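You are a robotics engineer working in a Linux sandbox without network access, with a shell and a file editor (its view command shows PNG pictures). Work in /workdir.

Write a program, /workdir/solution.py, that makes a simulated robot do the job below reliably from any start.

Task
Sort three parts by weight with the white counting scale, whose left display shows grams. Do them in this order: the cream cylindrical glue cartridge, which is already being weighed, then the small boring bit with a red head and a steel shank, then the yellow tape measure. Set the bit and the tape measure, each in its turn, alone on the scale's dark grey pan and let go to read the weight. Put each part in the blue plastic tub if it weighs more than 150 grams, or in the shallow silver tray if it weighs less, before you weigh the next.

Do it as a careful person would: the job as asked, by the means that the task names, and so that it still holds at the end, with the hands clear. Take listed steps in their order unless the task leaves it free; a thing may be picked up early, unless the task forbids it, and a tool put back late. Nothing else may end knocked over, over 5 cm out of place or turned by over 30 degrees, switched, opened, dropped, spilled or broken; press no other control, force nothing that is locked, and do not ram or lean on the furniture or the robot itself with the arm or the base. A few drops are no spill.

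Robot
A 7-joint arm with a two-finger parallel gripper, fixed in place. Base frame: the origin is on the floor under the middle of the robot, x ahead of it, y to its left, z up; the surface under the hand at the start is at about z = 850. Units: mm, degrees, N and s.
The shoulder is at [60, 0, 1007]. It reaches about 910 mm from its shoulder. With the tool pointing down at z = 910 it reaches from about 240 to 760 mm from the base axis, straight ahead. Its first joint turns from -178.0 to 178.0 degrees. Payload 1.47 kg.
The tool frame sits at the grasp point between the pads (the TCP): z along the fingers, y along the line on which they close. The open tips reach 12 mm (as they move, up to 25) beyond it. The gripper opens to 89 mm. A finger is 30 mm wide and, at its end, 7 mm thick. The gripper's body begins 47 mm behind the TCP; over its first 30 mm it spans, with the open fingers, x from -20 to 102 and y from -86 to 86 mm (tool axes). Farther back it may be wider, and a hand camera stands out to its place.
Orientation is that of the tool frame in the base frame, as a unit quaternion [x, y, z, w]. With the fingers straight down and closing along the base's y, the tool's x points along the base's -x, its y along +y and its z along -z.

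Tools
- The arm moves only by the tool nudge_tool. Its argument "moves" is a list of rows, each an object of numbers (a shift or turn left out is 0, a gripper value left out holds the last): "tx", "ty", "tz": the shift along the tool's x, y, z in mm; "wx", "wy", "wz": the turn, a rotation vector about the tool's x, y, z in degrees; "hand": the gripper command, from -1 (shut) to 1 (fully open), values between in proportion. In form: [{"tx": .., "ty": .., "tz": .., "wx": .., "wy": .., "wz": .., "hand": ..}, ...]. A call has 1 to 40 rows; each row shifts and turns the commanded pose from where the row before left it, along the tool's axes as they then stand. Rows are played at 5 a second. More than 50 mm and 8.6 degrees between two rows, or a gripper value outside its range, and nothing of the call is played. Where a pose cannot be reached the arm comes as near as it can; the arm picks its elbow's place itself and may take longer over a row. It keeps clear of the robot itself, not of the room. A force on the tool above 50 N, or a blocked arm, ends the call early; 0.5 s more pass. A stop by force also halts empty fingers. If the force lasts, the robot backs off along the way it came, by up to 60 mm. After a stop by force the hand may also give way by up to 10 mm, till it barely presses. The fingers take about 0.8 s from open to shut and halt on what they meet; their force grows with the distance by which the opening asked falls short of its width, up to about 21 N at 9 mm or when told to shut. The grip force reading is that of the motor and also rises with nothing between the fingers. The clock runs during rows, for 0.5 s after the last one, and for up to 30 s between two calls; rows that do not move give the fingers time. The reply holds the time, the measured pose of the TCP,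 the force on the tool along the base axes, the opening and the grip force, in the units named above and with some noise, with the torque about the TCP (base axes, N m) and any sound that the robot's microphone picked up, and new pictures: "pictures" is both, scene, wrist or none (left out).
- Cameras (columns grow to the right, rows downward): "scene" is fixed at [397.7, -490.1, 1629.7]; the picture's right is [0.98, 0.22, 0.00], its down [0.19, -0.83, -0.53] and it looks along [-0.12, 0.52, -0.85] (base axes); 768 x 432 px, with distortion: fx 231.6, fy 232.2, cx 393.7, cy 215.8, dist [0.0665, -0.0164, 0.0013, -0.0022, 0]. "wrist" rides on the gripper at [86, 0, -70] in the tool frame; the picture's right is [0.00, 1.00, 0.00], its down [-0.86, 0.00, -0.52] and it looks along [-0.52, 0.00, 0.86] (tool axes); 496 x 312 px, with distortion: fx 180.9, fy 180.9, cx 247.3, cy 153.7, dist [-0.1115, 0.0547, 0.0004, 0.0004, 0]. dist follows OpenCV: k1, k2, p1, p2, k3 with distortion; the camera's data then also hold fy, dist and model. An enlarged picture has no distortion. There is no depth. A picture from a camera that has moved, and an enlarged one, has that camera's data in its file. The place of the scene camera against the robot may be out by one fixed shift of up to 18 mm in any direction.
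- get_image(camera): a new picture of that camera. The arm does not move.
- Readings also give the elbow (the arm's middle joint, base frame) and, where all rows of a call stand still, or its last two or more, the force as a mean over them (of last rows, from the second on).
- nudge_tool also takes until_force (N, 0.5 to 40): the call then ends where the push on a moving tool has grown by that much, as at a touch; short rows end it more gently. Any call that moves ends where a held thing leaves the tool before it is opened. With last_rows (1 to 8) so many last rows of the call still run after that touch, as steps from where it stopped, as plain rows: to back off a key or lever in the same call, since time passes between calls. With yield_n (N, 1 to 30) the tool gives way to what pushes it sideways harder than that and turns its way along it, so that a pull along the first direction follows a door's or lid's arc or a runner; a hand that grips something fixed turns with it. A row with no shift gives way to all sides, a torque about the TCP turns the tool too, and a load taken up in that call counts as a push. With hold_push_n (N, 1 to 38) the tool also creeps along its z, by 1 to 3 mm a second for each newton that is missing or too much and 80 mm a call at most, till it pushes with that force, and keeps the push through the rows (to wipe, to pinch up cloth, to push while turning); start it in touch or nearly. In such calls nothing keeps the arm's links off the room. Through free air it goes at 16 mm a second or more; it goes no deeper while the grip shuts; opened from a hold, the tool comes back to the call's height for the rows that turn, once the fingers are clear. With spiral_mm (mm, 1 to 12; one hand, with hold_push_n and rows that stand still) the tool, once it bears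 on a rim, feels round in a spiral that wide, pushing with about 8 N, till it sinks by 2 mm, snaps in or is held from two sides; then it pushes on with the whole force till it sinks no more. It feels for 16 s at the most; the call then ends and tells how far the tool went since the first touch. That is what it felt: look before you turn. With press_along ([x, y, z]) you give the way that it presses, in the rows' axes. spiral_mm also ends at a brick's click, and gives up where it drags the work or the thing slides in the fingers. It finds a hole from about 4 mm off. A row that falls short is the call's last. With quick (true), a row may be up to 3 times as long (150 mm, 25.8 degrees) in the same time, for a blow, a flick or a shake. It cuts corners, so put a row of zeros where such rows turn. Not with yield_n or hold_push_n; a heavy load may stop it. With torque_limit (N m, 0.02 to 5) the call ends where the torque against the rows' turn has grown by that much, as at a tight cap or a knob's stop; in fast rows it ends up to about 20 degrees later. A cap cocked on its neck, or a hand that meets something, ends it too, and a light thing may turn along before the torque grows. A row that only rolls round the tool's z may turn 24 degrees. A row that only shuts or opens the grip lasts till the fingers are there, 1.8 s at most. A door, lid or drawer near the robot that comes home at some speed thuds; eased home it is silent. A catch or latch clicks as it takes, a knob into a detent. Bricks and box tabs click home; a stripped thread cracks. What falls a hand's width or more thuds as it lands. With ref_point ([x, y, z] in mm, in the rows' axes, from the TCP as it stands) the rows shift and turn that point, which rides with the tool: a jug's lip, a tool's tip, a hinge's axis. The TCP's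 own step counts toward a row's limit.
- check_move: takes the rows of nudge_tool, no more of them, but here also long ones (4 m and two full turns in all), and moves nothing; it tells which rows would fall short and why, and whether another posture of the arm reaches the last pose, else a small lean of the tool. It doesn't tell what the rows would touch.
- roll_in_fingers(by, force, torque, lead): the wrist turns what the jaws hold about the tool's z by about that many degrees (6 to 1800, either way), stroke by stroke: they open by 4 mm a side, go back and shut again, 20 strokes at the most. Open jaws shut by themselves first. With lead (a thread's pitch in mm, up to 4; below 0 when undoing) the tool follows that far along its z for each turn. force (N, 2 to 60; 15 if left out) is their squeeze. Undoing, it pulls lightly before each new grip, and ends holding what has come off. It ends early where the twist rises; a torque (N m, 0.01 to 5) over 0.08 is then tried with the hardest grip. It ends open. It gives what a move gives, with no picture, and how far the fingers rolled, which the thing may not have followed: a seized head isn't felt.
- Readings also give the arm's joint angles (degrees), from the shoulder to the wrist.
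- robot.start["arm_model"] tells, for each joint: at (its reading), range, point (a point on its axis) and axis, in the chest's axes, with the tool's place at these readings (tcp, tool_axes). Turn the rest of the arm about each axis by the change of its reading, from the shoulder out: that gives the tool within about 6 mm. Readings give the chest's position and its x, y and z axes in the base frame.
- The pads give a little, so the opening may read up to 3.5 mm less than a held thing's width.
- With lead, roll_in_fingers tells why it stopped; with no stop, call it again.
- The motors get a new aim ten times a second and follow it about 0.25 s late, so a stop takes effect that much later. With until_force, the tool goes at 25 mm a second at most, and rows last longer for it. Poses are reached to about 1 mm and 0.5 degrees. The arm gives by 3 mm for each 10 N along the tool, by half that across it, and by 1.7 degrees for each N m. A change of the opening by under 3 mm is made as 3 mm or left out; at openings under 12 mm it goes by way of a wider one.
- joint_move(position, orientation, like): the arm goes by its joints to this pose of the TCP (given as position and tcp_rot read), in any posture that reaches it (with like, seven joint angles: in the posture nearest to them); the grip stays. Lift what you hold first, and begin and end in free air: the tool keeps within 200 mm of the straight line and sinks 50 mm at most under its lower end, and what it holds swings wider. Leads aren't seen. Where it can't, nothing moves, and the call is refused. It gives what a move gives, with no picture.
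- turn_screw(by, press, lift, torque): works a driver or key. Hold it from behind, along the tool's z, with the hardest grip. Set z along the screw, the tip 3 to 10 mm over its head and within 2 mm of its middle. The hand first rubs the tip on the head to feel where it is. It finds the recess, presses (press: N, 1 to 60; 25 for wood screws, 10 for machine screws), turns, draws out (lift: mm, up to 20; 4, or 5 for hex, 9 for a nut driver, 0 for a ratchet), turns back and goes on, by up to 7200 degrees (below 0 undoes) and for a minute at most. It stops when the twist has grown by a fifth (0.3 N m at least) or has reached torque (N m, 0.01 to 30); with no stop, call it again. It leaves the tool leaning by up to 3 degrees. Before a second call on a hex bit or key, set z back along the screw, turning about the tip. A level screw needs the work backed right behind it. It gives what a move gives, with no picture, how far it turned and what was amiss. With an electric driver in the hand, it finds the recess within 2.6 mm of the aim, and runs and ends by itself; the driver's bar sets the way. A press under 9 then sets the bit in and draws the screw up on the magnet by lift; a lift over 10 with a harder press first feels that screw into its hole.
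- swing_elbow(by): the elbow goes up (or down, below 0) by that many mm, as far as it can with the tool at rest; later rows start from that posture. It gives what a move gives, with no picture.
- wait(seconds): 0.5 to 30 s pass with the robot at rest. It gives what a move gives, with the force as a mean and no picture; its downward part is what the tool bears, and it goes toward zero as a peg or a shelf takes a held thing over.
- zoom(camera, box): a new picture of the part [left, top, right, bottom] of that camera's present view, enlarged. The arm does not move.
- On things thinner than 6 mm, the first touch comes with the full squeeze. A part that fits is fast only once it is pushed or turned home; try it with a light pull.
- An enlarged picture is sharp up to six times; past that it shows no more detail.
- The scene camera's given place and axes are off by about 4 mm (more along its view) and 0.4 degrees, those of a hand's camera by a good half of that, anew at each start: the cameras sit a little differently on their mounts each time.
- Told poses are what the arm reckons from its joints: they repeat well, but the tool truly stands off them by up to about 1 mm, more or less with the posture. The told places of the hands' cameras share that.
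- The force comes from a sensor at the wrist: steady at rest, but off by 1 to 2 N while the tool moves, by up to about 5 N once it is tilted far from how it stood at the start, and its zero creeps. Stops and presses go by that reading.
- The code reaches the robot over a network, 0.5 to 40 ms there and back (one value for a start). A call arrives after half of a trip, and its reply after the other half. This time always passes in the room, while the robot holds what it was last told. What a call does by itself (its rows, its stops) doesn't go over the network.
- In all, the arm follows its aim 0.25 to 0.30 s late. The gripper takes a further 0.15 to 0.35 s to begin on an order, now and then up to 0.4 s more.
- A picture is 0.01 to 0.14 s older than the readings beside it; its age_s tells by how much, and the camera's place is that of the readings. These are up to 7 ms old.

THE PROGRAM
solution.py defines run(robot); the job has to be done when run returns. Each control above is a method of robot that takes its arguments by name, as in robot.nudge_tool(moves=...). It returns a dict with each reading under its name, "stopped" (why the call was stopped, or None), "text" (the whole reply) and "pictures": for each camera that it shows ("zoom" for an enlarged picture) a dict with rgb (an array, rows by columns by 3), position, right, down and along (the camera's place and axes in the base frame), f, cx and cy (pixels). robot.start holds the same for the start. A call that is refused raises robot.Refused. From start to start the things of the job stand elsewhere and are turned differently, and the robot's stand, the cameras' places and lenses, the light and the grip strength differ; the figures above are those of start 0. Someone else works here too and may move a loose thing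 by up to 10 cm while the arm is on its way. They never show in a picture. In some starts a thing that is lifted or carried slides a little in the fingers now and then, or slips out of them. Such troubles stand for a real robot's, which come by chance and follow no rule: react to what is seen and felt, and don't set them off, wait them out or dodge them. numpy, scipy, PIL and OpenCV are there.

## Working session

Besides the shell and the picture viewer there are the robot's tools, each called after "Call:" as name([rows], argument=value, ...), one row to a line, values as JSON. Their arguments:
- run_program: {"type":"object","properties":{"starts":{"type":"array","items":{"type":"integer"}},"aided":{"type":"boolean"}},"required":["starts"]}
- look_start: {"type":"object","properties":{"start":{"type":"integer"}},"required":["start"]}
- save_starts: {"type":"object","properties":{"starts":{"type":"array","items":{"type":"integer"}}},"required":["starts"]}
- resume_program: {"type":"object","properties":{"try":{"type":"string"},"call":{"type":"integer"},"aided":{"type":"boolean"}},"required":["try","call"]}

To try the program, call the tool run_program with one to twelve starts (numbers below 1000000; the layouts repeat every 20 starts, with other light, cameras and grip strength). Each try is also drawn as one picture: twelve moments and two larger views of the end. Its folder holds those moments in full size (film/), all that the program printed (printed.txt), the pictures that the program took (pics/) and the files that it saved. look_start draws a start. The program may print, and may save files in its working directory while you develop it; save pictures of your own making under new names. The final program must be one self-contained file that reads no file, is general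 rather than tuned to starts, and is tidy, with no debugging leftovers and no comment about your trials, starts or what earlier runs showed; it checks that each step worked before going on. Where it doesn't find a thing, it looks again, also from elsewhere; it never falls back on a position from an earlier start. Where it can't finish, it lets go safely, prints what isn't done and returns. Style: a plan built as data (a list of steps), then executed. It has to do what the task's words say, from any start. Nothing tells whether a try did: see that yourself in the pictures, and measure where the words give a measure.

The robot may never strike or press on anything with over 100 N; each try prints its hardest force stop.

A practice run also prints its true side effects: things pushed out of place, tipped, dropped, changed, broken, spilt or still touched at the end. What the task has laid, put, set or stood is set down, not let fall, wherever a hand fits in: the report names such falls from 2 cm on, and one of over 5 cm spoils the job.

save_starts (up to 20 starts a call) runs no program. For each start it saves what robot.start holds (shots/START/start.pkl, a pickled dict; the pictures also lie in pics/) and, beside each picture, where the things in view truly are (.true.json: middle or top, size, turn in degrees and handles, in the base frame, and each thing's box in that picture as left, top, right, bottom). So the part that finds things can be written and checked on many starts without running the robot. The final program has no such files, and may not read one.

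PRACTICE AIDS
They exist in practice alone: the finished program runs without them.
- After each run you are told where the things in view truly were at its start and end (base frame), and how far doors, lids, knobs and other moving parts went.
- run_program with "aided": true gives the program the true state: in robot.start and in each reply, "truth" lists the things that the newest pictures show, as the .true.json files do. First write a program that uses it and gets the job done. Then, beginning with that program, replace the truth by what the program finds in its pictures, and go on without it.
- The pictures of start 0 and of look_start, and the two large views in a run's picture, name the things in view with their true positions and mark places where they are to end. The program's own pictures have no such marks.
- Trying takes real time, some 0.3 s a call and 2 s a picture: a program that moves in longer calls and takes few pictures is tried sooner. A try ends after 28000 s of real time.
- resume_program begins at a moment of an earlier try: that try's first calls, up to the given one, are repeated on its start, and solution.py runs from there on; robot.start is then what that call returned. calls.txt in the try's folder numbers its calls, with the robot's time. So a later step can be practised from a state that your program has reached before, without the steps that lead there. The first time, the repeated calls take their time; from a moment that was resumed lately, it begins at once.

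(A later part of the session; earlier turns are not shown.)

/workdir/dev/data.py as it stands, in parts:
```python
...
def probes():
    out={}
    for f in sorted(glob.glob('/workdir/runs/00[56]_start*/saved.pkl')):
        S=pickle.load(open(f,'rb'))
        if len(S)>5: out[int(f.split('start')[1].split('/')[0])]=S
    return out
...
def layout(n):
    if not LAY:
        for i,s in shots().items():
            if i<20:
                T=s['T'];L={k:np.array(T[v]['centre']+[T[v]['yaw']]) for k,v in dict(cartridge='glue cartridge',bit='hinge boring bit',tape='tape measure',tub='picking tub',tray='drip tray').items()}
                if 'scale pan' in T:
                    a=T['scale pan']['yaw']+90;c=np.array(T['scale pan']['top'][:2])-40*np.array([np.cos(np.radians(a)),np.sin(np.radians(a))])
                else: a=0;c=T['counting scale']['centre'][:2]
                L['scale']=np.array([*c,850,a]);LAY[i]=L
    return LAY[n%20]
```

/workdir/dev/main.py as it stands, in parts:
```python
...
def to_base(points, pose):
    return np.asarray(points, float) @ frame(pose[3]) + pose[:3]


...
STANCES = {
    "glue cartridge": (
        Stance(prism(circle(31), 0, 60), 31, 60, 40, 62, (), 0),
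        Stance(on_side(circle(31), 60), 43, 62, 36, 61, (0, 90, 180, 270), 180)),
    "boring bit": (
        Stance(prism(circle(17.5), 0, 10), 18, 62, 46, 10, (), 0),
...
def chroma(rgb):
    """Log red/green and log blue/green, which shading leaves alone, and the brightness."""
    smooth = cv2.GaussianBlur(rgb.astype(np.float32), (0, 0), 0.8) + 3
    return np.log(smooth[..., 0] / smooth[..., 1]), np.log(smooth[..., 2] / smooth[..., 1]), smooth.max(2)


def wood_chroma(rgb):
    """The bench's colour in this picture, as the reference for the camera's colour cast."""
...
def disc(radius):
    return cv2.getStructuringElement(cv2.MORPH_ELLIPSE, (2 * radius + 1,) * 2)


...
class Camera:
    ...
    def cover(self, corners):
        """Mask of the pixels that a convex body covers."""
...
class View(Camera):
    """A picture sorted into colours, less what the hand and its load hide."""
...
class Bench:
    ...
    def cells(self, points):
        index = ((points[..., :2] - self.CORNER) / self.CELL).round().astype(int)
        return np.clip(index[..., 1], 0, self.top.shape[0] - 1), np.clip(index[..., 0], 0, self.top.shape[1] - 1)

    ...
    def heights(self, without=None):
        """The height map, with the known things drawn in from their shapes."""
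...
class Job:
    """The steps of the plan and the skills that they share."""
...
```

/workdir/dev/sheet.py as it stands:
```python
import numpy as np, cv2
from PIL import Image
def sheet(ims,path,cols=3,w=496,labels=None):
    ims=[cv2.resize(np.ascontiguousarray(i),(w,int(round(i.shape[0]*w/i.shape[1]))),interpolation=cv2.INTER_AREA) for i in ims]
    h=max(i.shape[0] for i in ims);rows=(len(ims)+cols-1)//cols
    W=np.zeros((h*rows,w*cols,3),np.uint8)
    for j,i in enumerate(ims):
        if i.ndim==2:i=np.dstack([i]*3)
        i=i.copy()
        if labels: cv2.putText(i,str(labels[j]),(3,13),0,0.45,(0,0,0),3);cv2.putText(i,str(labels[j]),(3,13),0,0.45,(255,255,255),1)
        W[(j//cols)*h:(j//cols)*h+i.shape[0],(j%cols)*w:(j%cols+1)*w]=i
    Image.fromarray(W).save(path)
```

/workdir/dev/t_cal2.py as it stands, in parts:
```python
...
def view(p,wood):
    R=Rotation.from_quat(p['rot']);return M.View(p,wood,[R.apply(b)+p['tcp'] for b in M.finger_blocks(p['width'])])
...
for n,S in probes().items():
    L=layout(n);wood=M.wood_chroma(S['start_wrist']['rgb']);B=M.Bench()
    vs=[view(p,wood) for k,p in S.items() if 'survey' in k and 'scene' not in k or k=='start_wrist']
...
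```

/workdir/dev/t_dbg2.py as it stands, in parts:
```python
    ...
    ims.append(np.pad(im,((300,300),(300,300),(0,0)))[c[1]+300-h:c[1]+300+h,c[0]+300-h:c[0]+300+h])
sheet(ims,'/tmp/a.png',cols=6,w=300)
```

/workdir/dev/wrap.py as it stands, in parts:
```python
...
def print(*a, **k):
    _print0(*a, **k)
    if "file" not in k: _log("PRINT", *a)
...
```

```bash
cd /workdir/runs/007_start0; cut -c1-230 log.txt | head -150
```

```text
> survey 
   #1 joint_move rows=0 uf=None t=4.4 p=[ 320.9 -329.7 1190. ] w=88.8 F=[-0.1  1.4  0.4] j=[6, -52, -34, 128, -48, 64, 36]  
   #2 nudge_tool rows=5 uf=None t=5.9 p=[ 321.  -328.4 1189.7] w=88.8 F=[0.  1.5 0.3] j=[6, -52, -34, 128, -48, 64, 36]  
   #3 get_image
   #4 nudge_tool rows=9 uf=None t=8.3 p=[ 442.9 -171.1 1189.9] w=88.8 F=[0.5 1.5 0.7] j=[23, -47, -29, 129, -40, 59, 29]  
   #5 get_image
   #6 nudge_tool rows=9 uf=None t=10.6 p=[ 478.5   23.7 1191.3] w=88.8 F=[0.8 0.9 1. ] j=[40, -44, -24, 130, -31, 54, 23]  
   #7 get_image
   #8 nudge_tool rows=9 uf=None t=12.9 p=[ 421.   214.5 1189.4] w=88.8 F=[1.1 0.4 1.2] j=[56, -41, -17, 130, -21, 51, 16]  
   #9 get_image
   #10 nudge_tool rows=9 uf=None t=15.3 p=[ 281.3  356.9 1189.5] w=88.8 F=[1.1 0.1 1.1] j=[74, -40, -10, 131, -13, 48, 10]  
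   #11 get_image
> note_parts 
< note_parts True glue s0 [548.5  30.4 936.    0. ] m0.93; bori s0 [592.8 296.5 850.    0. ] m0.97; tape s0 [ 349.5 -256.   850.   109.1] m0.93
< survey mount [ 1.8  1.3 -3.9 -0.1  0.  -0.1] scale [598.7  49.9 850.    0.3] tub [ 620.7 -229.4  850.     0. ] tray [ 513.7 -503.7  850.   133.5]
> weigh glue cartridge
> read_scale 
   #12 nudge_tool rows=25 uf=None t=26.1 p=[ 282.8  187.2 1020. ] w=88.8 F=[-0.1  0.1 -0.1] j=[30, -38, 7, 141, 5, 76, 128]  
   #13 get_image
   #14 zoom
   #15 wait rows=0 uf=None t=27.2 p=[ 282.8  187.3 1020.1] w=88.8 F=[-0.1  0.1 -0.1] j=[30, -38, 7, 141, 5, 76, 128]  
   #16 zoom
< read_scale 197
> locate glue cartridge
   #17 nudge_tool rows=18 uf=None t=31.5 p=[ 485.5   26.6 1075.6] w=88.8 F=[0.1 0.7 0.6] j=[41, -34, -30, 134, -25, 54, 20]  
   #18 get_image
> note_parts 
< note_parts True glue s0 [548.2  30.3 936.    0. ] m0.98
PRINT glue cartridge: 197 g, for the tub
> sort glue cartridge
> locate glue cartridge
   #19 nudge_tool rows=5 uf=None t=33.2 p=[ 485.3   26.6 1075.5] w=88.8 F=[0.3 0.7 0.8] j=[41, -35, -30, 134, -26, 53, 19]  
   #20 get_image
> note_parts 
< note_parts True glue s0 [548.4  30.2 936.    0. ] m0.98
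> pick glue cartridge tub
> placements glue cartridge tub
< placements p0:c1.4,tw-31,[ 650.7 -229.4  894. ] p10:c1.7,tw-31,[ 650.7 -229.4  894. ] p20:c2.3,tw-61,[ 650.7 -229.4  894. ] p30:c2.4,tw-61,[ 640.7 -229.4  894. ] p40:c8.2,tw-30,[ 670.7 -249.4  894. ] p50:c65.3,tw-30,[ 670.7 -249
> grips glue cartridge
< grips p0:c0.0,tw0 p10:c0.0,tw0 p20:c0.0,tw0 p30:c0.0,tw0 p40:c0.0,tw0 p50:c0.6,tw-30
   #21 nudge_tool rows=8 uf=None t=36.1 p=[ 548.7   30.2 1040.8] w=88.8 F=[-0.1  0.4 -0.1] j=[48, 3, -46, 102, 2, 76, -2]  
   #22 get_image
> note_parts 
< note_parts True glue s0 [545.9  29.7 936.    0. ] m0.72
   #23 nudge_tool rows=1 uf=None t=37.0 p=[ 548.5   30.2 1040.8] w=88.8 F=[ 0.   0.2 -0.1] j=[48, 3, -46, 102, 2, 76, -2]  
   #24 nudge_tool rows=5 uf=None t=38.5 p=[ 545.8   29.9 1040.9] w=88.8 F=[ 0.1  0.1 -0.1] j=[48, 2, -46, 103, 1, 75, -1]  
   #25 nudge_tool rows=13 uf=5 t=41.6 p=[545.7  29.7 976.3] w=88.8 F=[-0.4  0.1  0.2] j=[47, 4, -45, 112, 3, 65, -2]  
   #26 nudge_tool rows=1 uf=None t=43.4 p=[545.7  29.9 976.6] w=60.8 F=[-0.2  0.2  0.3] j=[47, 4, -45, 112, 3, 65, -2]  
   #27 nudge_tool rows=7 uf=None t=45.1 p=[ 545.7   29.6 1041.2] w=36.4 F=[-0.4  0.3 -0.4] j=[46, 2, -44, 103, 2, 76, -1] stopped in row 6: the held thing left the tool; the commanded pose is now the measured one 
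PRINT trying again: stopped in row 6: the held thing left the tool; the commanded pose is now the measured one
> recover 
   #28 nudge_tool rows=1 uf=None t=46.6 p=[ 545.6   30.1 1041.6] w=62.8 F=[-0.4  0.  -0.1] j=[46, 2, -44, 103, 2, 76, -1]  
   #29 nudge_tool rows=5 uf=None t=48.2 p=[ 545.6   30.1 1041.6] w=62.8 F=[-0.4  0.  -0.1] j=[46, 2, -44, 103, 2, 76, -1]  
   #30 nudge_tool rows=1 uf=None t=49.5 p=[ 545.9   29.1 1041.6] w=88.8 F=[-0.3  0.   0. ] j=[46, 2, -44, 103, 2, 76, -1]  
   #31 wait rows=0 uf=None t=51.5 p=[ 545.9   29.1 1041.6] w=88.8 F=[-0.3  0.1  0. ] j=[46, 2, -44, 103, 2, 76, -1]  
> locate glue cartridge
   #32 nudge_tool rows=8 uf=None t=53.6 p=[ 482.8   26.4 1075.6] w=88.8 F=[0.5 0.5 0.8] j=[40, -35, -29, 135, -25, 53, 19]  
   #33 get_image
> note_parts 
< note_parts True glue s0 [548.1  32.8 936.    0. ] m0.98
> pick glue cartridge tub
> placements glue cartridge tub
< placements p0:c1.4,tw-31,[ 650.7 -229.4  894. ] p10:c1.7,tw-31,[ 650.7 -229.4  894. ] p20:c2.3,tw-61,[ 650.7 -229.4  894. ] p30:c2.4,tw-61,[ 640.7 -229.4  894. ] p40:c8.2,tw-30,[ 670.7 -249.4  894. ] p50:c65.3,tw-30,[ 670.7 -249
> grips glue cartridge
< grips p0:c0.0,tw0 p10:c0.0,tw0 p20:c0.0,tw0 p30:c0.0,tw0 p40:c0.0,tw0 p50:c0.6,tw-30
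   #34 nudge_tool rows=8 uf=None t=56.5 p=[ 547.8   32.5 1041.5] w=88.8 F=[-0.   0.1  0.2] j=[47, 2, -44, 103, 2, 76, -2]  
   #35 get_image
> note_parts 
< note_parts True glue s0 [546.3  32.7 936.    0. ] m0.73
   #36 nudge_tool rows=1 uf=None t=57.4 p=[ 547.7   32.5 1041.5] w=88.8 F=[-0.1  0.   0.2] j=[47, 2, -44, 103, 2, 76, -1]  
   #37 nudge_tool rows=5 uf=None t=58.9 p=[ 546.3   33.2 1040.1] w=88.8 F=[-0.1 -0.2  0.1] j=[47, 2, -44, 103, 2, 75, -2]  
   #38 nudge_tool rows=13 uf=5 t=62.0 p=[546.7  32.6 977.1] w=88.8 F=[-0.3  0.   0.2] j=[46, 4, -43, 112, 3, 65, -2]  
   #39 nudge_tool rows=1 uf=None t=63.8 p=[546.6  32.9 977. ] w=60.8 F=[-0.3  0.1  0.3] j=[46, 4, -43, 112, 3, 65, -2]  
   #40 nudge_tool rows=7 uf=None t=65.4 p=[ 546.4   33.  1040.8] w=36.4 F=[-0.3 -0.   0.1] j=[45, 2, -42, 103, 2, 76, -1] stopped in row 7: the held thing left the tool; the commanded pose is now the measured one 
PRINT trying again: stopped in row 7: the held thing left the tool; the commanded pose is now the measured one
> recover 
   #41 nudge_tool rows=1 uf=None t=67.0 p=[ 546.7   33.  1040.8] w=62.4 F=[-0.3 -0.1  0.1] j=[45, 2, -42, 103, 2, 76, -1]  
   #42 nudge_tool rows=5 uf=None t=68.5 p=[ 546.7   33.  1040.8] w=62.4 F=[-0.3 -0.1  0.1] j=[45, 2, -42, 103, 2, 76, -1]  
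   #43 nudge_tool rows=1 uf=None t=69.8 p=[ 546.7   33.  1040.8] w=88.8 F=[-0.3 -0.1  0.2] j=[45, 2, -42, 103, 2, 76, -1]  
   #44 wait rows=0 uf=None t=71.8 p=[ 546.7   33.  1040.8] w=88.8 F=[-0.3 -0.1  0.1] j=[45, 2, -42, 103, 2, 76, -1]  
> locate glue cartridge
   #45 nudge_tool rows=8 uf=None t=73.9 p=[ 483.3   28.5 1076.1] w=88.8 F=[0.  0.4 0.6] j=[39, -34, -28, 135, -24, 53, 18]  
   #46 get_image
> note_parts 
< note_parts True glue s0 [546.2  28.7 936.    0. ] m0.99
> pick glue cartridge tub
> placements glue cartridge tub
< placements p0:c1.4,tw-31,[ 650.7 -229.4  894. ] p10:c1.7,tw-31,[ 650.7 -229.4  894. ] p20:c2.3,tw-61,[ 650.7 -229.4  894. ] p30:c2.4,tw-61,[ 640.7 -229.4  894. ] p40:c8.2,tw-30,[ 670.7 -249.4  894. ] p50:c65.3,tw-30,[ 670.7 -249
> grips glue cartridge
< grips p0:c0.0,tw0 p10:c0.0,tw0 p20:c0.0,tw0 p30:c0.0,tw0 p40:c0.0,tw0 p50:c0.6,tw-30
   #47 nudge_tool rows=8 uf=None t=76.8 p=[ 546.5   29.  1040.5] w=88.8 F=[-0.3 -0.2  0. ] j=[46, 2, -43, 103, 2, 76, -1]  
   #48 get_image
> note_parts 
< note_parts True glue s0 [543.7  28.  936.    0. ] m0.73
   #49 nudge_tool rows=1 uf=None t=77.6 p=[ 546.3   29.  1040.5] w=88.8 F=[-0.3 -0.1  0.1] j=[46, 2, -43, 103, 2, 76, -1]  
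   #50 nudge_tool rows=5 uf=None t=79.1 p=[ 544.    28.2 1041.4] w=88.8 F=[-0.3 -0.1  0.1] j=[46, 2, -43, 103, 1, 76, -1]  
   #51 nudge_tool rows=14 uf=5 t=82.5 p=[544.3  28.1 974.9] w=88.8 F=[-0.1 -0.1 -0.2] j=[44, 4, -42, 112, 3, 65, -2]  
   #52 nudge_tool rows=1 uf=None t=84.3 p=[544.3  28.2 975. ] w=60.8 F=[-0.2  0.   0.1] j=[44, 4, -42, 112, 3, 65, -2]  
   #53 nudge_tool rows=7 uf=None t=86.2 p=[ 543.1   28.3 1040.9] w=60.8 F=[-0.3 -0.  -2. ] j=[44, 1, -41, 104, 1, 75, 0]  
> place glue cartridge tub
> placements glue cartridge tub
< placements p0:c1.4,tw-31,[ 650.7 -229.4  894. ]
   #54 nudge_tool rows=16 uf=None t=90.2 p=[ 651.9 -228.8  985.9] w=60.8 F=[-0.1 -0.  -1.9] j=[7, 42, -48, 66, 30, 84, 16]  
> still_there tub
   #55 get_image
< still_there True
> lower 
   #56 wait rows=0 uf=None t=91.3 p=[ 651.8 -228.8  985.9] w=60.8 F=[-0.2  0.1 -1.9] j=[7, 42, -48, 66, 30, 84, 16]  
   #57 nudge_tool rows=35 uf=2.5 t=98.3 p=[ 651.9 -228.9  893.8] w=60.8 F=[-0.2  0.  -1.5] j=[10, 46, -48, 76, 34, 73, 14] stopped in row 33: the force on the tool changed by as much as was asked; the commanded pose now lies on th
   #58 wait rows=0 uf=None t=99.3 p=[ 652.  -229.1  893.8] w=60.8 F=[-0.3  0.1 -2. ] j=[10, 46, -48, 76, 34, 73, 14]  
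   #59 wait rows=0 uf=None t=100.3 p=[ 652.  -229.1  893.9] w=60.8 F=[-0.3  0.1 -2.1] j=[10, 46, -48, 76, 34, 73, 14]  
   #60 nudge_tool rows=4 uf=2.5 t=101.2 p=[ 652.  -229.4  893.6] w=60.8 F=[-0.4 -0.3 -1.8] j=[10, 46, -48, 77, 34, 71, 14] stopped in row 2: the force on the tool changed by as much as was asked; the commanded pose now lies on the
   #61 wait rows=0 uf=None t=102.2 p=[ 652.1 -229.3  894. ] w=60.8 F=[-0.3 -0.2 -2.2] j=[10, 46, -48, 77, 34, 71, 13]  
   #62 wait rows=0 uf=None t=103.2 p=[ 652.1 -229.3  893.9] w=60.8 F=[-0.4 -0.2 -2.2] j=[10, 46, -48, 77, 34, 71, 13]  
   #63 nudge_tool rows=4 uf=2.5 t=104.2 p=[ 651.7 -229.2  893.7] w=60.8 F=[-0.2  0.2 -1.7] j=[10, 46, -47, 77, 34, 72, 13] stopped in row 2: the force on the tool changed by as much as was asked; the commanded pose now lies on the
   #64 wait rows=0 uf=None t=105.2 p=[ 651.8 -229.1  893.8] w=60.8 F=[-0.2 -0.  -1.9] j=[10, 46, -47, 77, 34, 72, 13]  
   #65 wait rows=0 uf=None t=106.2 p=[ 651.8 -229.2  893.8] w=60.8 F=[-0.2 -0.  -1.8] j=[10, 46, -47, 77, 34, 72, 13]  
   #66 nudge_tool rows=4 uf=2.5 t=107.2 p=[ 651.9 -229.2  893.5] w=60.8 F=[-0.4 -0.2 -1.6] j=[10, 46, -47, 77, 34, 72, 13] stopped in row 2: the force on the tool changed by as much as was asked; the commanded pose now lies on the
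   #67 wait rows=0 uf=None t=108.2 p=[ 652.  -229.3  893.7] w=60.8 F=[-0.5 -0.2 -1.9] j=[10, 46, -47, 77, 34, 72, 13]  
   #68 wait rows=0 uf=None t=109.2 p=[ 652.  -229.3  893.7] w=60.8 F=[-0.5 -0.2 -1.9] j=[10, 46, -47, 77, 34, 72, 13]  
   #69 nudge_tool rows=4 uf=2.5 t=110.1 p=[ 651.7 -229.5  893.5] w=60.8 F=[-0.4  0.1 -2. ] j=[10, 45, -47, 77, 34, 71, 13] stopped in row 2: the force on the tool changed by as much as was asked; the commanded pose now lies on the
   #70 wait rows=0 uf=None t=111.1 p=[ 651.8 -228.9  893.7] w=60.8 F=[-0.3  0.2 -1.3] j=[10, 46, -47, 77, 34, 72, 13]  
   #71 wait rows=0 uf=None t=112.1 p=[ 651.7 -229.   893.7] w=60.8 F=[ 0.   0.2 -0.5] j=[10, 46, -47, 77, 34, 72, 13]  
   #72 nudge_tool rows=4 uf=2.5 t=113.1 p=[ 651.5 -229.4  893.6] w=60.8 F=[-0.7  0.  -0.2] j=[10, 46, -47, 77, 33, 72, 13] stopped in row 3: the force on the tool changed by as much as was asked; the commanded pose now lies on the
   #73 wait rows=0 uf=None t=114.1 p=[ 651.5 -229.4  893.6] w=60.8 F=[-0.4 -0.1 -0.3] j=[10, 45, -47, 77, 33, 72, 13]  
   #74 nudge_tool rows=1 uf=None t=115.4 p=[ 651.6 -229.4  893.6] w=88.8 F=[-0.3 -0.1 -0.2] j=[10, 45, -47, 77, 33, 72, 13]  
   #75 nudge_tool rows=8 uf=None t=117.6 p=[ 651.  -229.6  985. ] w=88.8 F=[-0.4 -0.1  0.1] j=[7, 42, -48, 66, 30, 84, 16]  
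   #76 nudge_tool rows=1 uf=None t=118.3 p=[ 651.  -229.4  984.8] w=88.8 F=[-0.3 -0.   0. ] j=[7, 42, -48, 66, 30, 84, 16]  
> locate glue cartridge
   #77 nudge_tool rows=10 uf=None t=120.8 p=[ 591.8 -206.5  994.1] w=88.8 F=[-0.1  0.8  0.3] j=[38, 5, -60, 119, 8, 34, -6]  
   #78 get_image
> note_parts 
< note_parts True glue s0 [ 651.7 -231.3  854.     0. ] m0.98
> weigh boring bit
> locate boring bit
   #79 nudge_tool rows=16 uf=None t=124.8 p=[536.6 265.9 988.4] w=88.8 F=[0.2 0.3 0.7] j=[61, -2, -32, 125, -3, 32, 2]  
   #80 get_image
> note_parts 
< note_parts True bori s0 [592.9 294.7 850.    0. ] m0.96
> pick boring bit scale
> placements boring bit scale
< placements p0:c0.0,tw0,[598.7  49.9 982. ] p10:c0.0,tw0,[598.7  49.9 982. ] p20:c0.0,tw0,[598.7  49.9 982. ] p30:c0.0,tw0,[598.7  49.9 982. ] p40:c0.0,tw0,[598.7  49.9 982. ] p50:c0.0,tw0,[598.7  49.9 982. ]
> grips boring bit
< grips p0:c0.0,tw0 p10:c0.0,tw0 p20:c0.0,tw0 p30:c0.0,tw0 p40:c0.3,tw0 p50:c0.3,tw-15
   #81 nudge_tool rows=8 uf=None t=128.1 p=[590.1 290.9 961.1] w=89.6 F=[-16.4 -12.6   8.8] j=[52, 30, -32, 82, 18, 73, -13]  
   #82 get_image
> note_parts 
< note_parts True bori s0 [591.9 294.1 850.    0. ] m0.84
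   #83 nudge_tool rows=1 uf=None t=129.5 p=[592.6 295.5 957. ] w=38.0 F=[-7.1 -4.5  3.8] j=[53, 31, -32, 81, 17, 73, -10]  
   #84 nudge_tool rows=5 uf=None t=131.0 p=[592.2 293.1 957.2] w=38.0 F=[-0.4 -0.2 -0.2] j=[53, 31, -33, 81, 17, 73, -10]  
```

View /workdir/runs/007_start0/film.png

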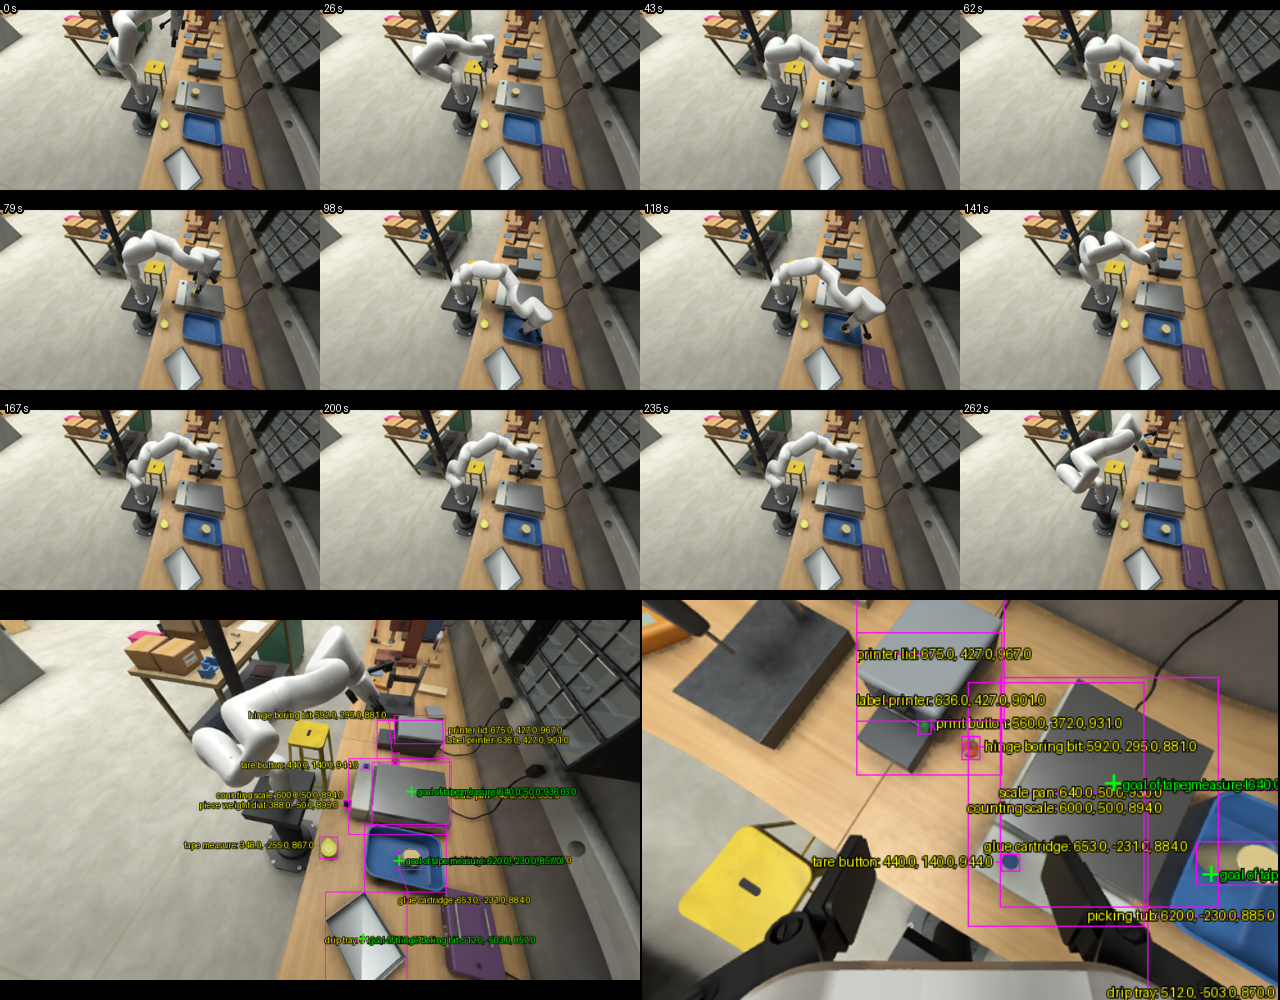

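```bash
cd /workdir/dev; cat > replay.py <<'E'
import pickle,glob,numpy as np,main as M,cv2
from sheet import *
np.set_printoptions(precision=1,suppress=True,linewidth=200)
class Stop(BaseException):pass
def rec(tag):
    d=glob.glob(f'/workdir/runs/{tag}*')[0];return pickle.load(open(d+'/rec.pkl','rb'))
class Fake:
    class Refused(Exception):pass
    def __init__(s,R,upto):s.R=R;s.start=R[0]['rep'];s.i=0;s.upto=upto
    def __getattr__(s,name):
        def call(**kw):
            s.i+=1
            if s.i>=len(s.R) or s.R[s.i]['n']>s.upto:raise Stop
            assert s.R[s.i]['name']==name,(s.i,name,s.R[s.i]['name'])
            return s.R[s.i]['rep']
        return call
def job(tag,upto):
    J=M.Job(Fake(rec(tag),upto))
    try:
        for a,p in M.PLAN:getattr(J,a)(*([p] if p else []))
    except Stop:pass
    return J
def hmap(B,without=None):
    h=B.heights(without);im=cv2.applyColorMap(np.clip((h-850)*1.15,0,255).astype(np.uint8),cv2.COLORMAP_TURBO)[...,::-1].copy();im[~B.top]//=3
    r,c=np.nonzero(B.top);return im[r.min():r.max(),c.min():c.max()].transpose(1,0,2)[::-1,::-1]
def pics(tag):
    return [(r['n'],k,p,r['rep']) for r in rec(tag) for k,p in (r['rep'].get('pictures') or {}).items()]
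E
python - <<'E'
from replay import *
R=rec('007')
for r in R:
    if r['n'] in(26,27,39,40,52,53,57):print(r['n'],r['rep']['finger_force'],r['rep']['text'][:330].replace('\n',' | '))
ims=[hmap(job('007',n).bench) for n in(11,78,80)]
J=job('007',80);h=J.bench.heights()
for y in range(320,420,12):print(y,[int(h[J.bench.cells(np.array([x,y]))]-850) for x in range(480,700,16)])
ims+=[p['rgb'] for n,k,p,_ in pics('007') if n in(7,9,11,80,82,22)]
sheet(ims,'/tmp/a.png',cols=3,w=560)
E
```

```text
26 21.2 time: 43.4 | position: [545.7, 29.9, 976.6] | tcp_rot: [1.0, 0.031, 0.0, 0.002] | wrist_force: [-0.3, 0.3, 0.4] | mean force: [-0.25, 0.18, 0.32] | ft_torque: [-0.05, -0.05, 0.0] | grip_width: 60.8 | finger_force: 21.2 | joint angles: [47.2, 4.0, -44.7, 112.0, 2.8, 65.2, -2.1] | elbow: [126.0, 17.0, 1297.1] | joints allow a turn about the tool's z 
27 2.0 time: 45.1 | position: [545.7, 29.6, 1041.2] | tcp_rot: [1.0, 0.031, -0.004, -0.002] | wrist_force: [-0.4, 0.3, -0.4] | ft_torque: [-0.03, -0.05, 0.01] | grip_width: 36.4 | finger_force: 2.0 | joint angles: [46.3, 2.3, -43.8, 102.7, 1.9, 76.0, -1.4] | elbow: [121.0, 10.9, 1298.0] | joints allow a turn about the tool's z of: [170.0, -170.0] | chest 
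39 20.8 time: 63.8 | position: [546.6, 32.9, 977.0] | tcp_rot: [1.0, 0.031, 0.001, 0.001] | wrist_force: [-0.4, 0.0, 0.3] | mean force: [-0.28, 0.06, 0.27] | ft_torque: [0.0, -0.06, 0.0] | grip_width: 60.8 | finger_force: 20.8 | joint angles: [46.1, 4.1, -43.3, 111.7, 3.0, 65.2, -1.9] | elbow: [126.9, 18.0, 1295.8] | joints allow a turn about the tool's z 
40 2.1 time: 65.4 | position: [546.4, 33.0, 1040.8] | tcp_rot: [0.999, 0.035, -0.001, -0.002] | wrist_force: [-0.4, 0.3, -0.1] | mean force: [-0.33, -0.02, 0.07] | ft_torque: [-0.03, -0.06, 0.0] | grip_width: 36.4 | finger_force: 2.1 | joint angles: [45.4, 2.3, -42.4, 102.7, 1.8, 75.7, -1.4] | elbow: [120.9, 11.1, 1298.1] | joints allow a turn about the t
52 21.3 time: 84.3 | position: [544.3, 28.2, 975.0] | tcp_rot: [1.0, 0.027, 0.001, -0.002] | wrist_force: [-0.2, -0.2, 0.1] | mean force: [-0.21, 0.03, 0.08] | ft_torque: [0.03, -0.04, 0.0] | grip_width: 60.8 | finger_force: 21.3 | joint angles: [44.5, 3.5, -42.2, 112.5, 2.8, 64.8, -1.9] | elbow: [124.9, 15.1, 1296.8] | joints allow a turn about the tool's
53 20.7 time: 86.2 | position: [543.1, 28.3, 1040.9] | tcp_rot: [1.0, 0.027, 0.0, -0.002] | wrist_force: [-0.5, 0.2, -2.1] | mean force: [-0.31, -0.01, -2.0] | ft_torque: [-0.03, -0.07, -0.01] | grip_width: 60.8 | finger_force: 20.7 | joint angles: [44.1, 1.1, -41.2, 103.8, 0.9, 75.4, -0.5] | elbow: [117.0, 7.2, 1299.0] | joints allow a turn about the tool
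57 20.9 time: 98.3 | position: [651.9, -228.9, 893.8] | tcp_rot: [0.897, -0.442, -0.004, 0.001] | wrist_force: [-0.2, 0.0, -1.5] | ft_torque: [0.02, -0.02, 0.0] | grip_width: 60.8 | finger_force: 20.9 | joint angles: [9.8, 46.1, -47.5, 76.1, 33.7, 72.6, 13.7] | elbow: [298.9, 2.0, 1185.1] | joints allow a turn about the tool's z of: [170.0, -210.0] | chest
glue cartridge: 197 g, for the tub
trying again: stopped in row 6: the held thing left the tool; the commanded pose is now the measured one
trying again: stopped in row 7: the held thing left the tool; the commanded pose is now the measured one
glue cartridge: 197 g, for the tub
trying again: stopped in row 6: the held thing left the tool; the commanded pose is now the measured one
trying again: stopped in row 7: the held thing left the tool; the commanded pose is now the measured one
glue cartridge: 197 g, for the tub
trying again: stopped in row 6: the held thing left the tool; the commanded pose is now the measured one
trying again: stopped in row 7: the held thing left the tool; the commanded pose is now the measured one
320 [0, 0, 0, 0, 0, 0, 0, 0, 0, 0, 0, 0, 0, 0]
332 [0, 0, 0, 0, 0, 0, 0, 0, 0, 0, 0, 0, 0, 0]
344 [0, 0, 0, 0, 0, 0, 0, 0, 0, 0, 0, 0, 0, 0]
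356 [0, 0, 0, 0, 0, 0, 0, 0, 0, 0, 0, 0, 0, 0]
368 [0, 0, 0, 0, 0, 0, 0, 0, 0, 0, 0, 0, 0, 0]
380 [0, 0, 0, 0, 0, 0, 0, 0, 0, 0, 0, 0, 0, 0]
392 [0, 0, 0, 0, 0, 0, 0, 0, 0, 0, 0, 0, 0, 0]
404 [0, 0, 0, 0, 0, 0, 192, 192, 192, 192, 192, 192, 0, 0]
416 [0, 0, 96, 96, 108, 216, 216, 192, 192, 192, 192, 192, 192, 180]
```

View /tmp/a.png

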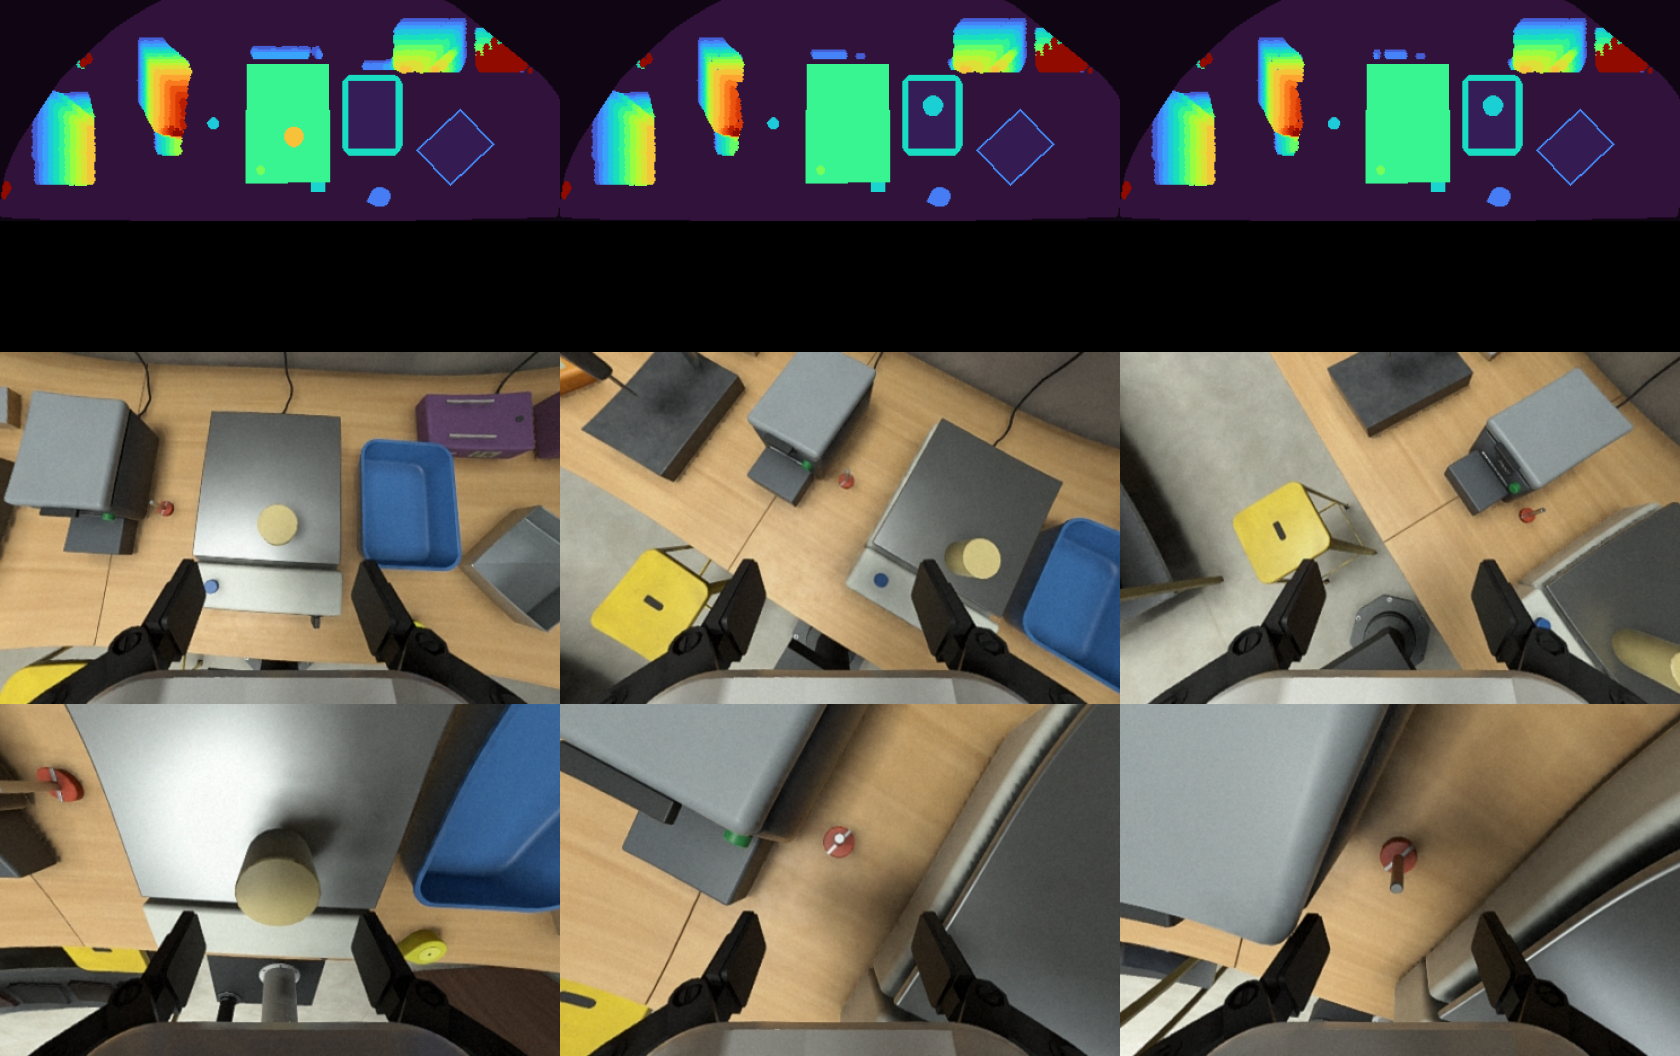

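```bash
cd /workdir/dev; python - <<'E'
from replay import *
R=rec('007');wood=M.wood_chroma(R[0]['rep']['pictures']['wrist']['rgb'])
ims=[]
for n,k,p,rep in pics('007'):
    if k=='wrist' and n in(0,3,5,7,9,11,13,18,80):
        v=M.View(p,wood);br=M.chroma(v.rgb)[2];w=v.colours['wood'];ref=np.percentile(br[w],75)
        im=v.rgb.copy();r=br/ref
        im[w&(r<0.45)]=(255,0,0);im[w&(r>=0.45)&(r<0.6)]=(255,0,255);im[w&(r>=0.6)&(r<0.75)]=(0,0,255);im[w&(r>=.75)]=(0,200,0)
        ims.append(im);print(n,ref)
sheet(ims,'/tmp/a.png',cols=3,w=560)
E
```

```text
0 199.637
3 188.44641
5 182.50475
7 200.74193
9 213.70724
11 205.15497
13 211.34964
18 231.90977
80 208.40477
```

View /tmp/a.png

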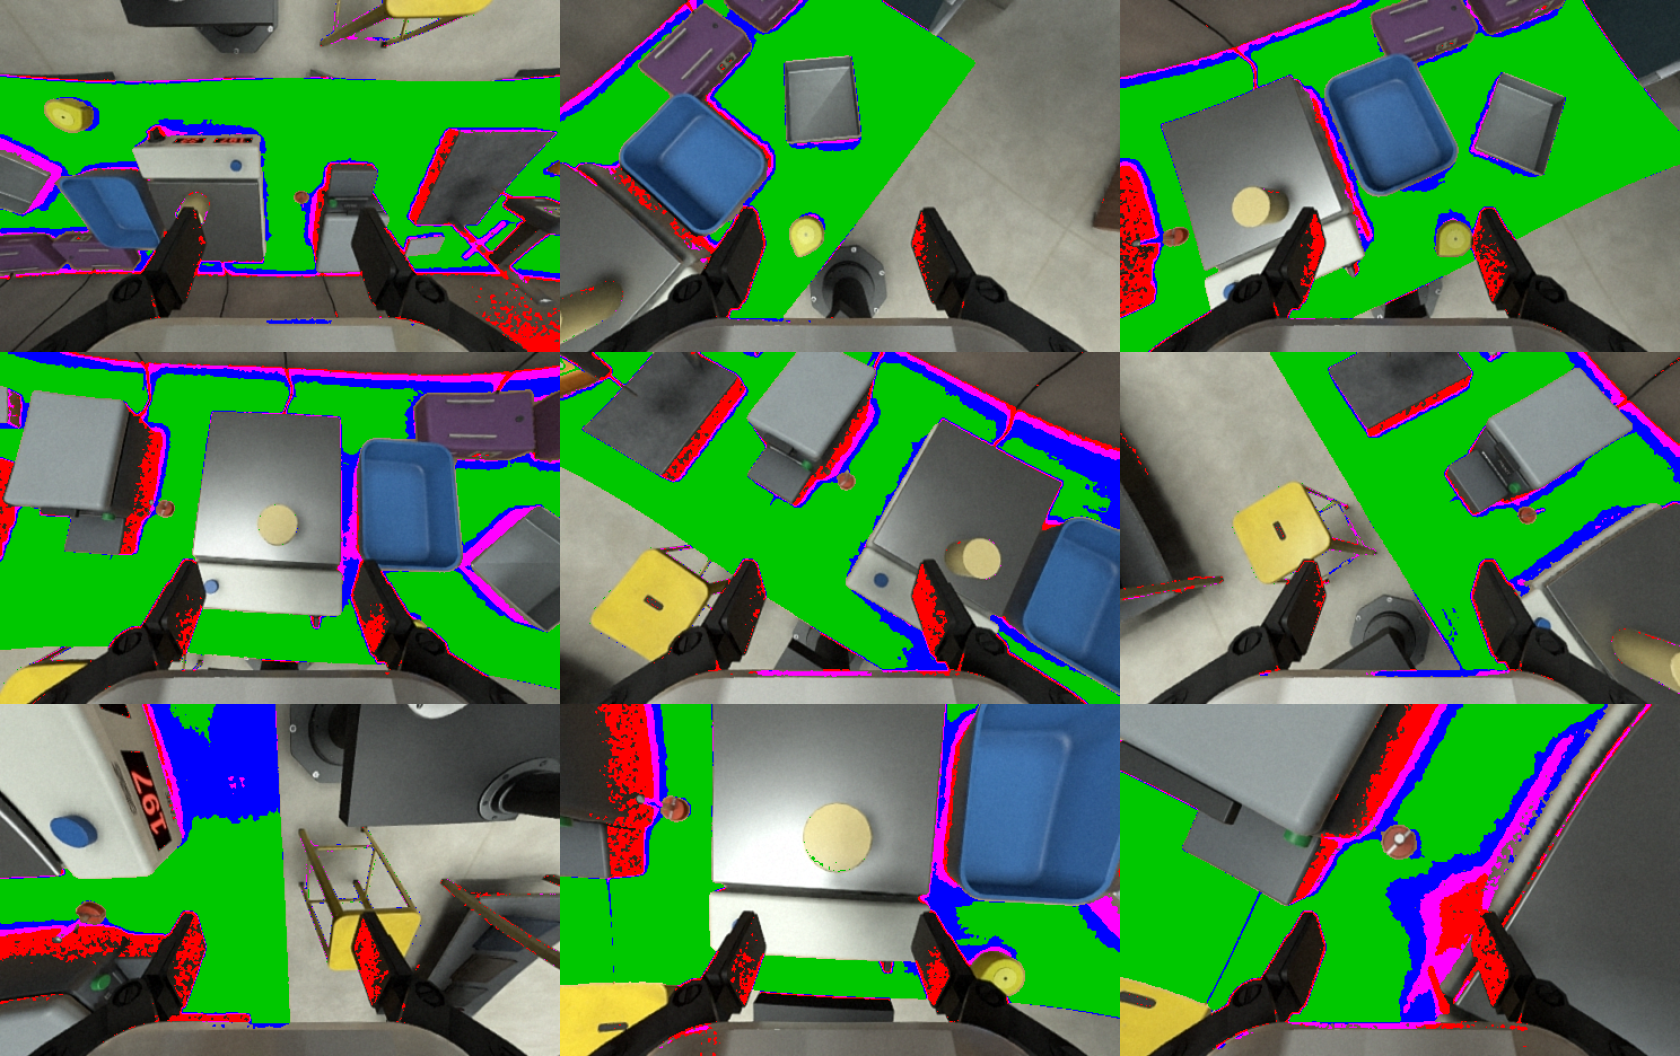

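```bash
cd /workdir/dev; python - <<'E'
from replay import *
from data import *
R=rec('007');wood=M.wood_chroma(R[0]['rep']['pictures']['wrist']['rgb'])
print([r['rep']['stopped'] for r in R if r['n']==57])
p=[p for n,k,p,_ in pics('007') if n==22][0]
a,b,br=M.chroma(p['rgb']);a-=wood[0];b-=wood[1]
for y in range(112,196,8):print(y,[f"{a[y,x]:.2f},{b[y,x]:.2f},{br[y,x]:.0f}" for x in(225,245,268)])
# scatter of true cartridge / tape pixels over all probes
from scipy.spatial.transform import Rotation
W=np.full((2,500,400,3),255,np.uint8)
for n,S in probes().items():
    wood=M.wood_chroma(S['start_wrist']['rgb'])
    for name,z,i in(('glue cartridge',936,0),('tape measure',850,1)):
      for kk in('_far','_near'):
        p=S[name+kk];v=M.View(p,wood);tr=p['truth'][name]
        m=cv2.erode(v.cover(M.to_base(M.STANCES[name][0].body,np.array([*tr['centre'][:2],z,tr['yaw']-42]))).view(np.uint8),M.disc(7))>0
        a,b,br=M.chroma(p['rgb']);a=a[m]-wood[0];b=b[m]-wood[1];br=br[m]
        W[i][np.clip((100-b*250).astype(int),0,499),np.clip((250+a*500).astype(int),0,399)]=np.stack([br,br*0.3,255-br],1).clip(0,255)
for w in W:
    for t in np.arange(-1.4,.4,.2):cv2.line(w,(0,int(100-t*250)),(400,int(100-t*250)),(200,200,200));cv2.putText(w,f'{t:.1f}',(0,int(100-t*250)),0,.35,(0,0,0))
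    for t in np.arange(-.4,.3,.1):cv2.line(w,(int(250+t*500),0),(int(250+t*500),500),(200,200,200));cv2.putText(w,f'{t:.1f}',(int(250+t*500),495),0,.35,(0,0,0))
sheet(list(W),'/tmp/a.png',cols=2,w=500)
E
```

```text
["stopped in row 33: the force on the tool changed by as much as was asked; the commanded pose now lies on the row's line, as far along as the tool got"]
112 ['-0.22,0.35,213', '-0.10,0.23,38', '-0.12,0.18,36']
120 ['-0.23,0.30,89', '-0.12,0.15,41', '-0.12,0.18,48']
128 ['-0.17,0.19,60', '-0.12,0.09,47', '-0.16,0.15,54']
136 ['-0.13,0.14,64', '-0.11,0.00,75', '-0.12,0.12,54']
144 ['-0.16,0.17,143', '-0.15,0.09,118', '-0.11,0.05,93']
152 ['-0.16,0.16,147', '-0.14,0.09,127', '-0.12,0.03,106']
160 ['-0.15,0.13,155', '-0.13,0.07,136', '-0.12,0.01,117']
168 ['-0.14,0.10,169', '-0.14,0.04,150', '-0.11,0.01,134']
176 ['-0.14,0.07,186', '-0.14,0.03,169', '-0.13,-0.01,149']
184 ['-0.13,0.07,201', '-0.13,0.03,186', '-0.13,-0.01,160']
192 ['-0.19,0.24,213', '-0.13,0.03,194', '-0.20,0.25,192']
```

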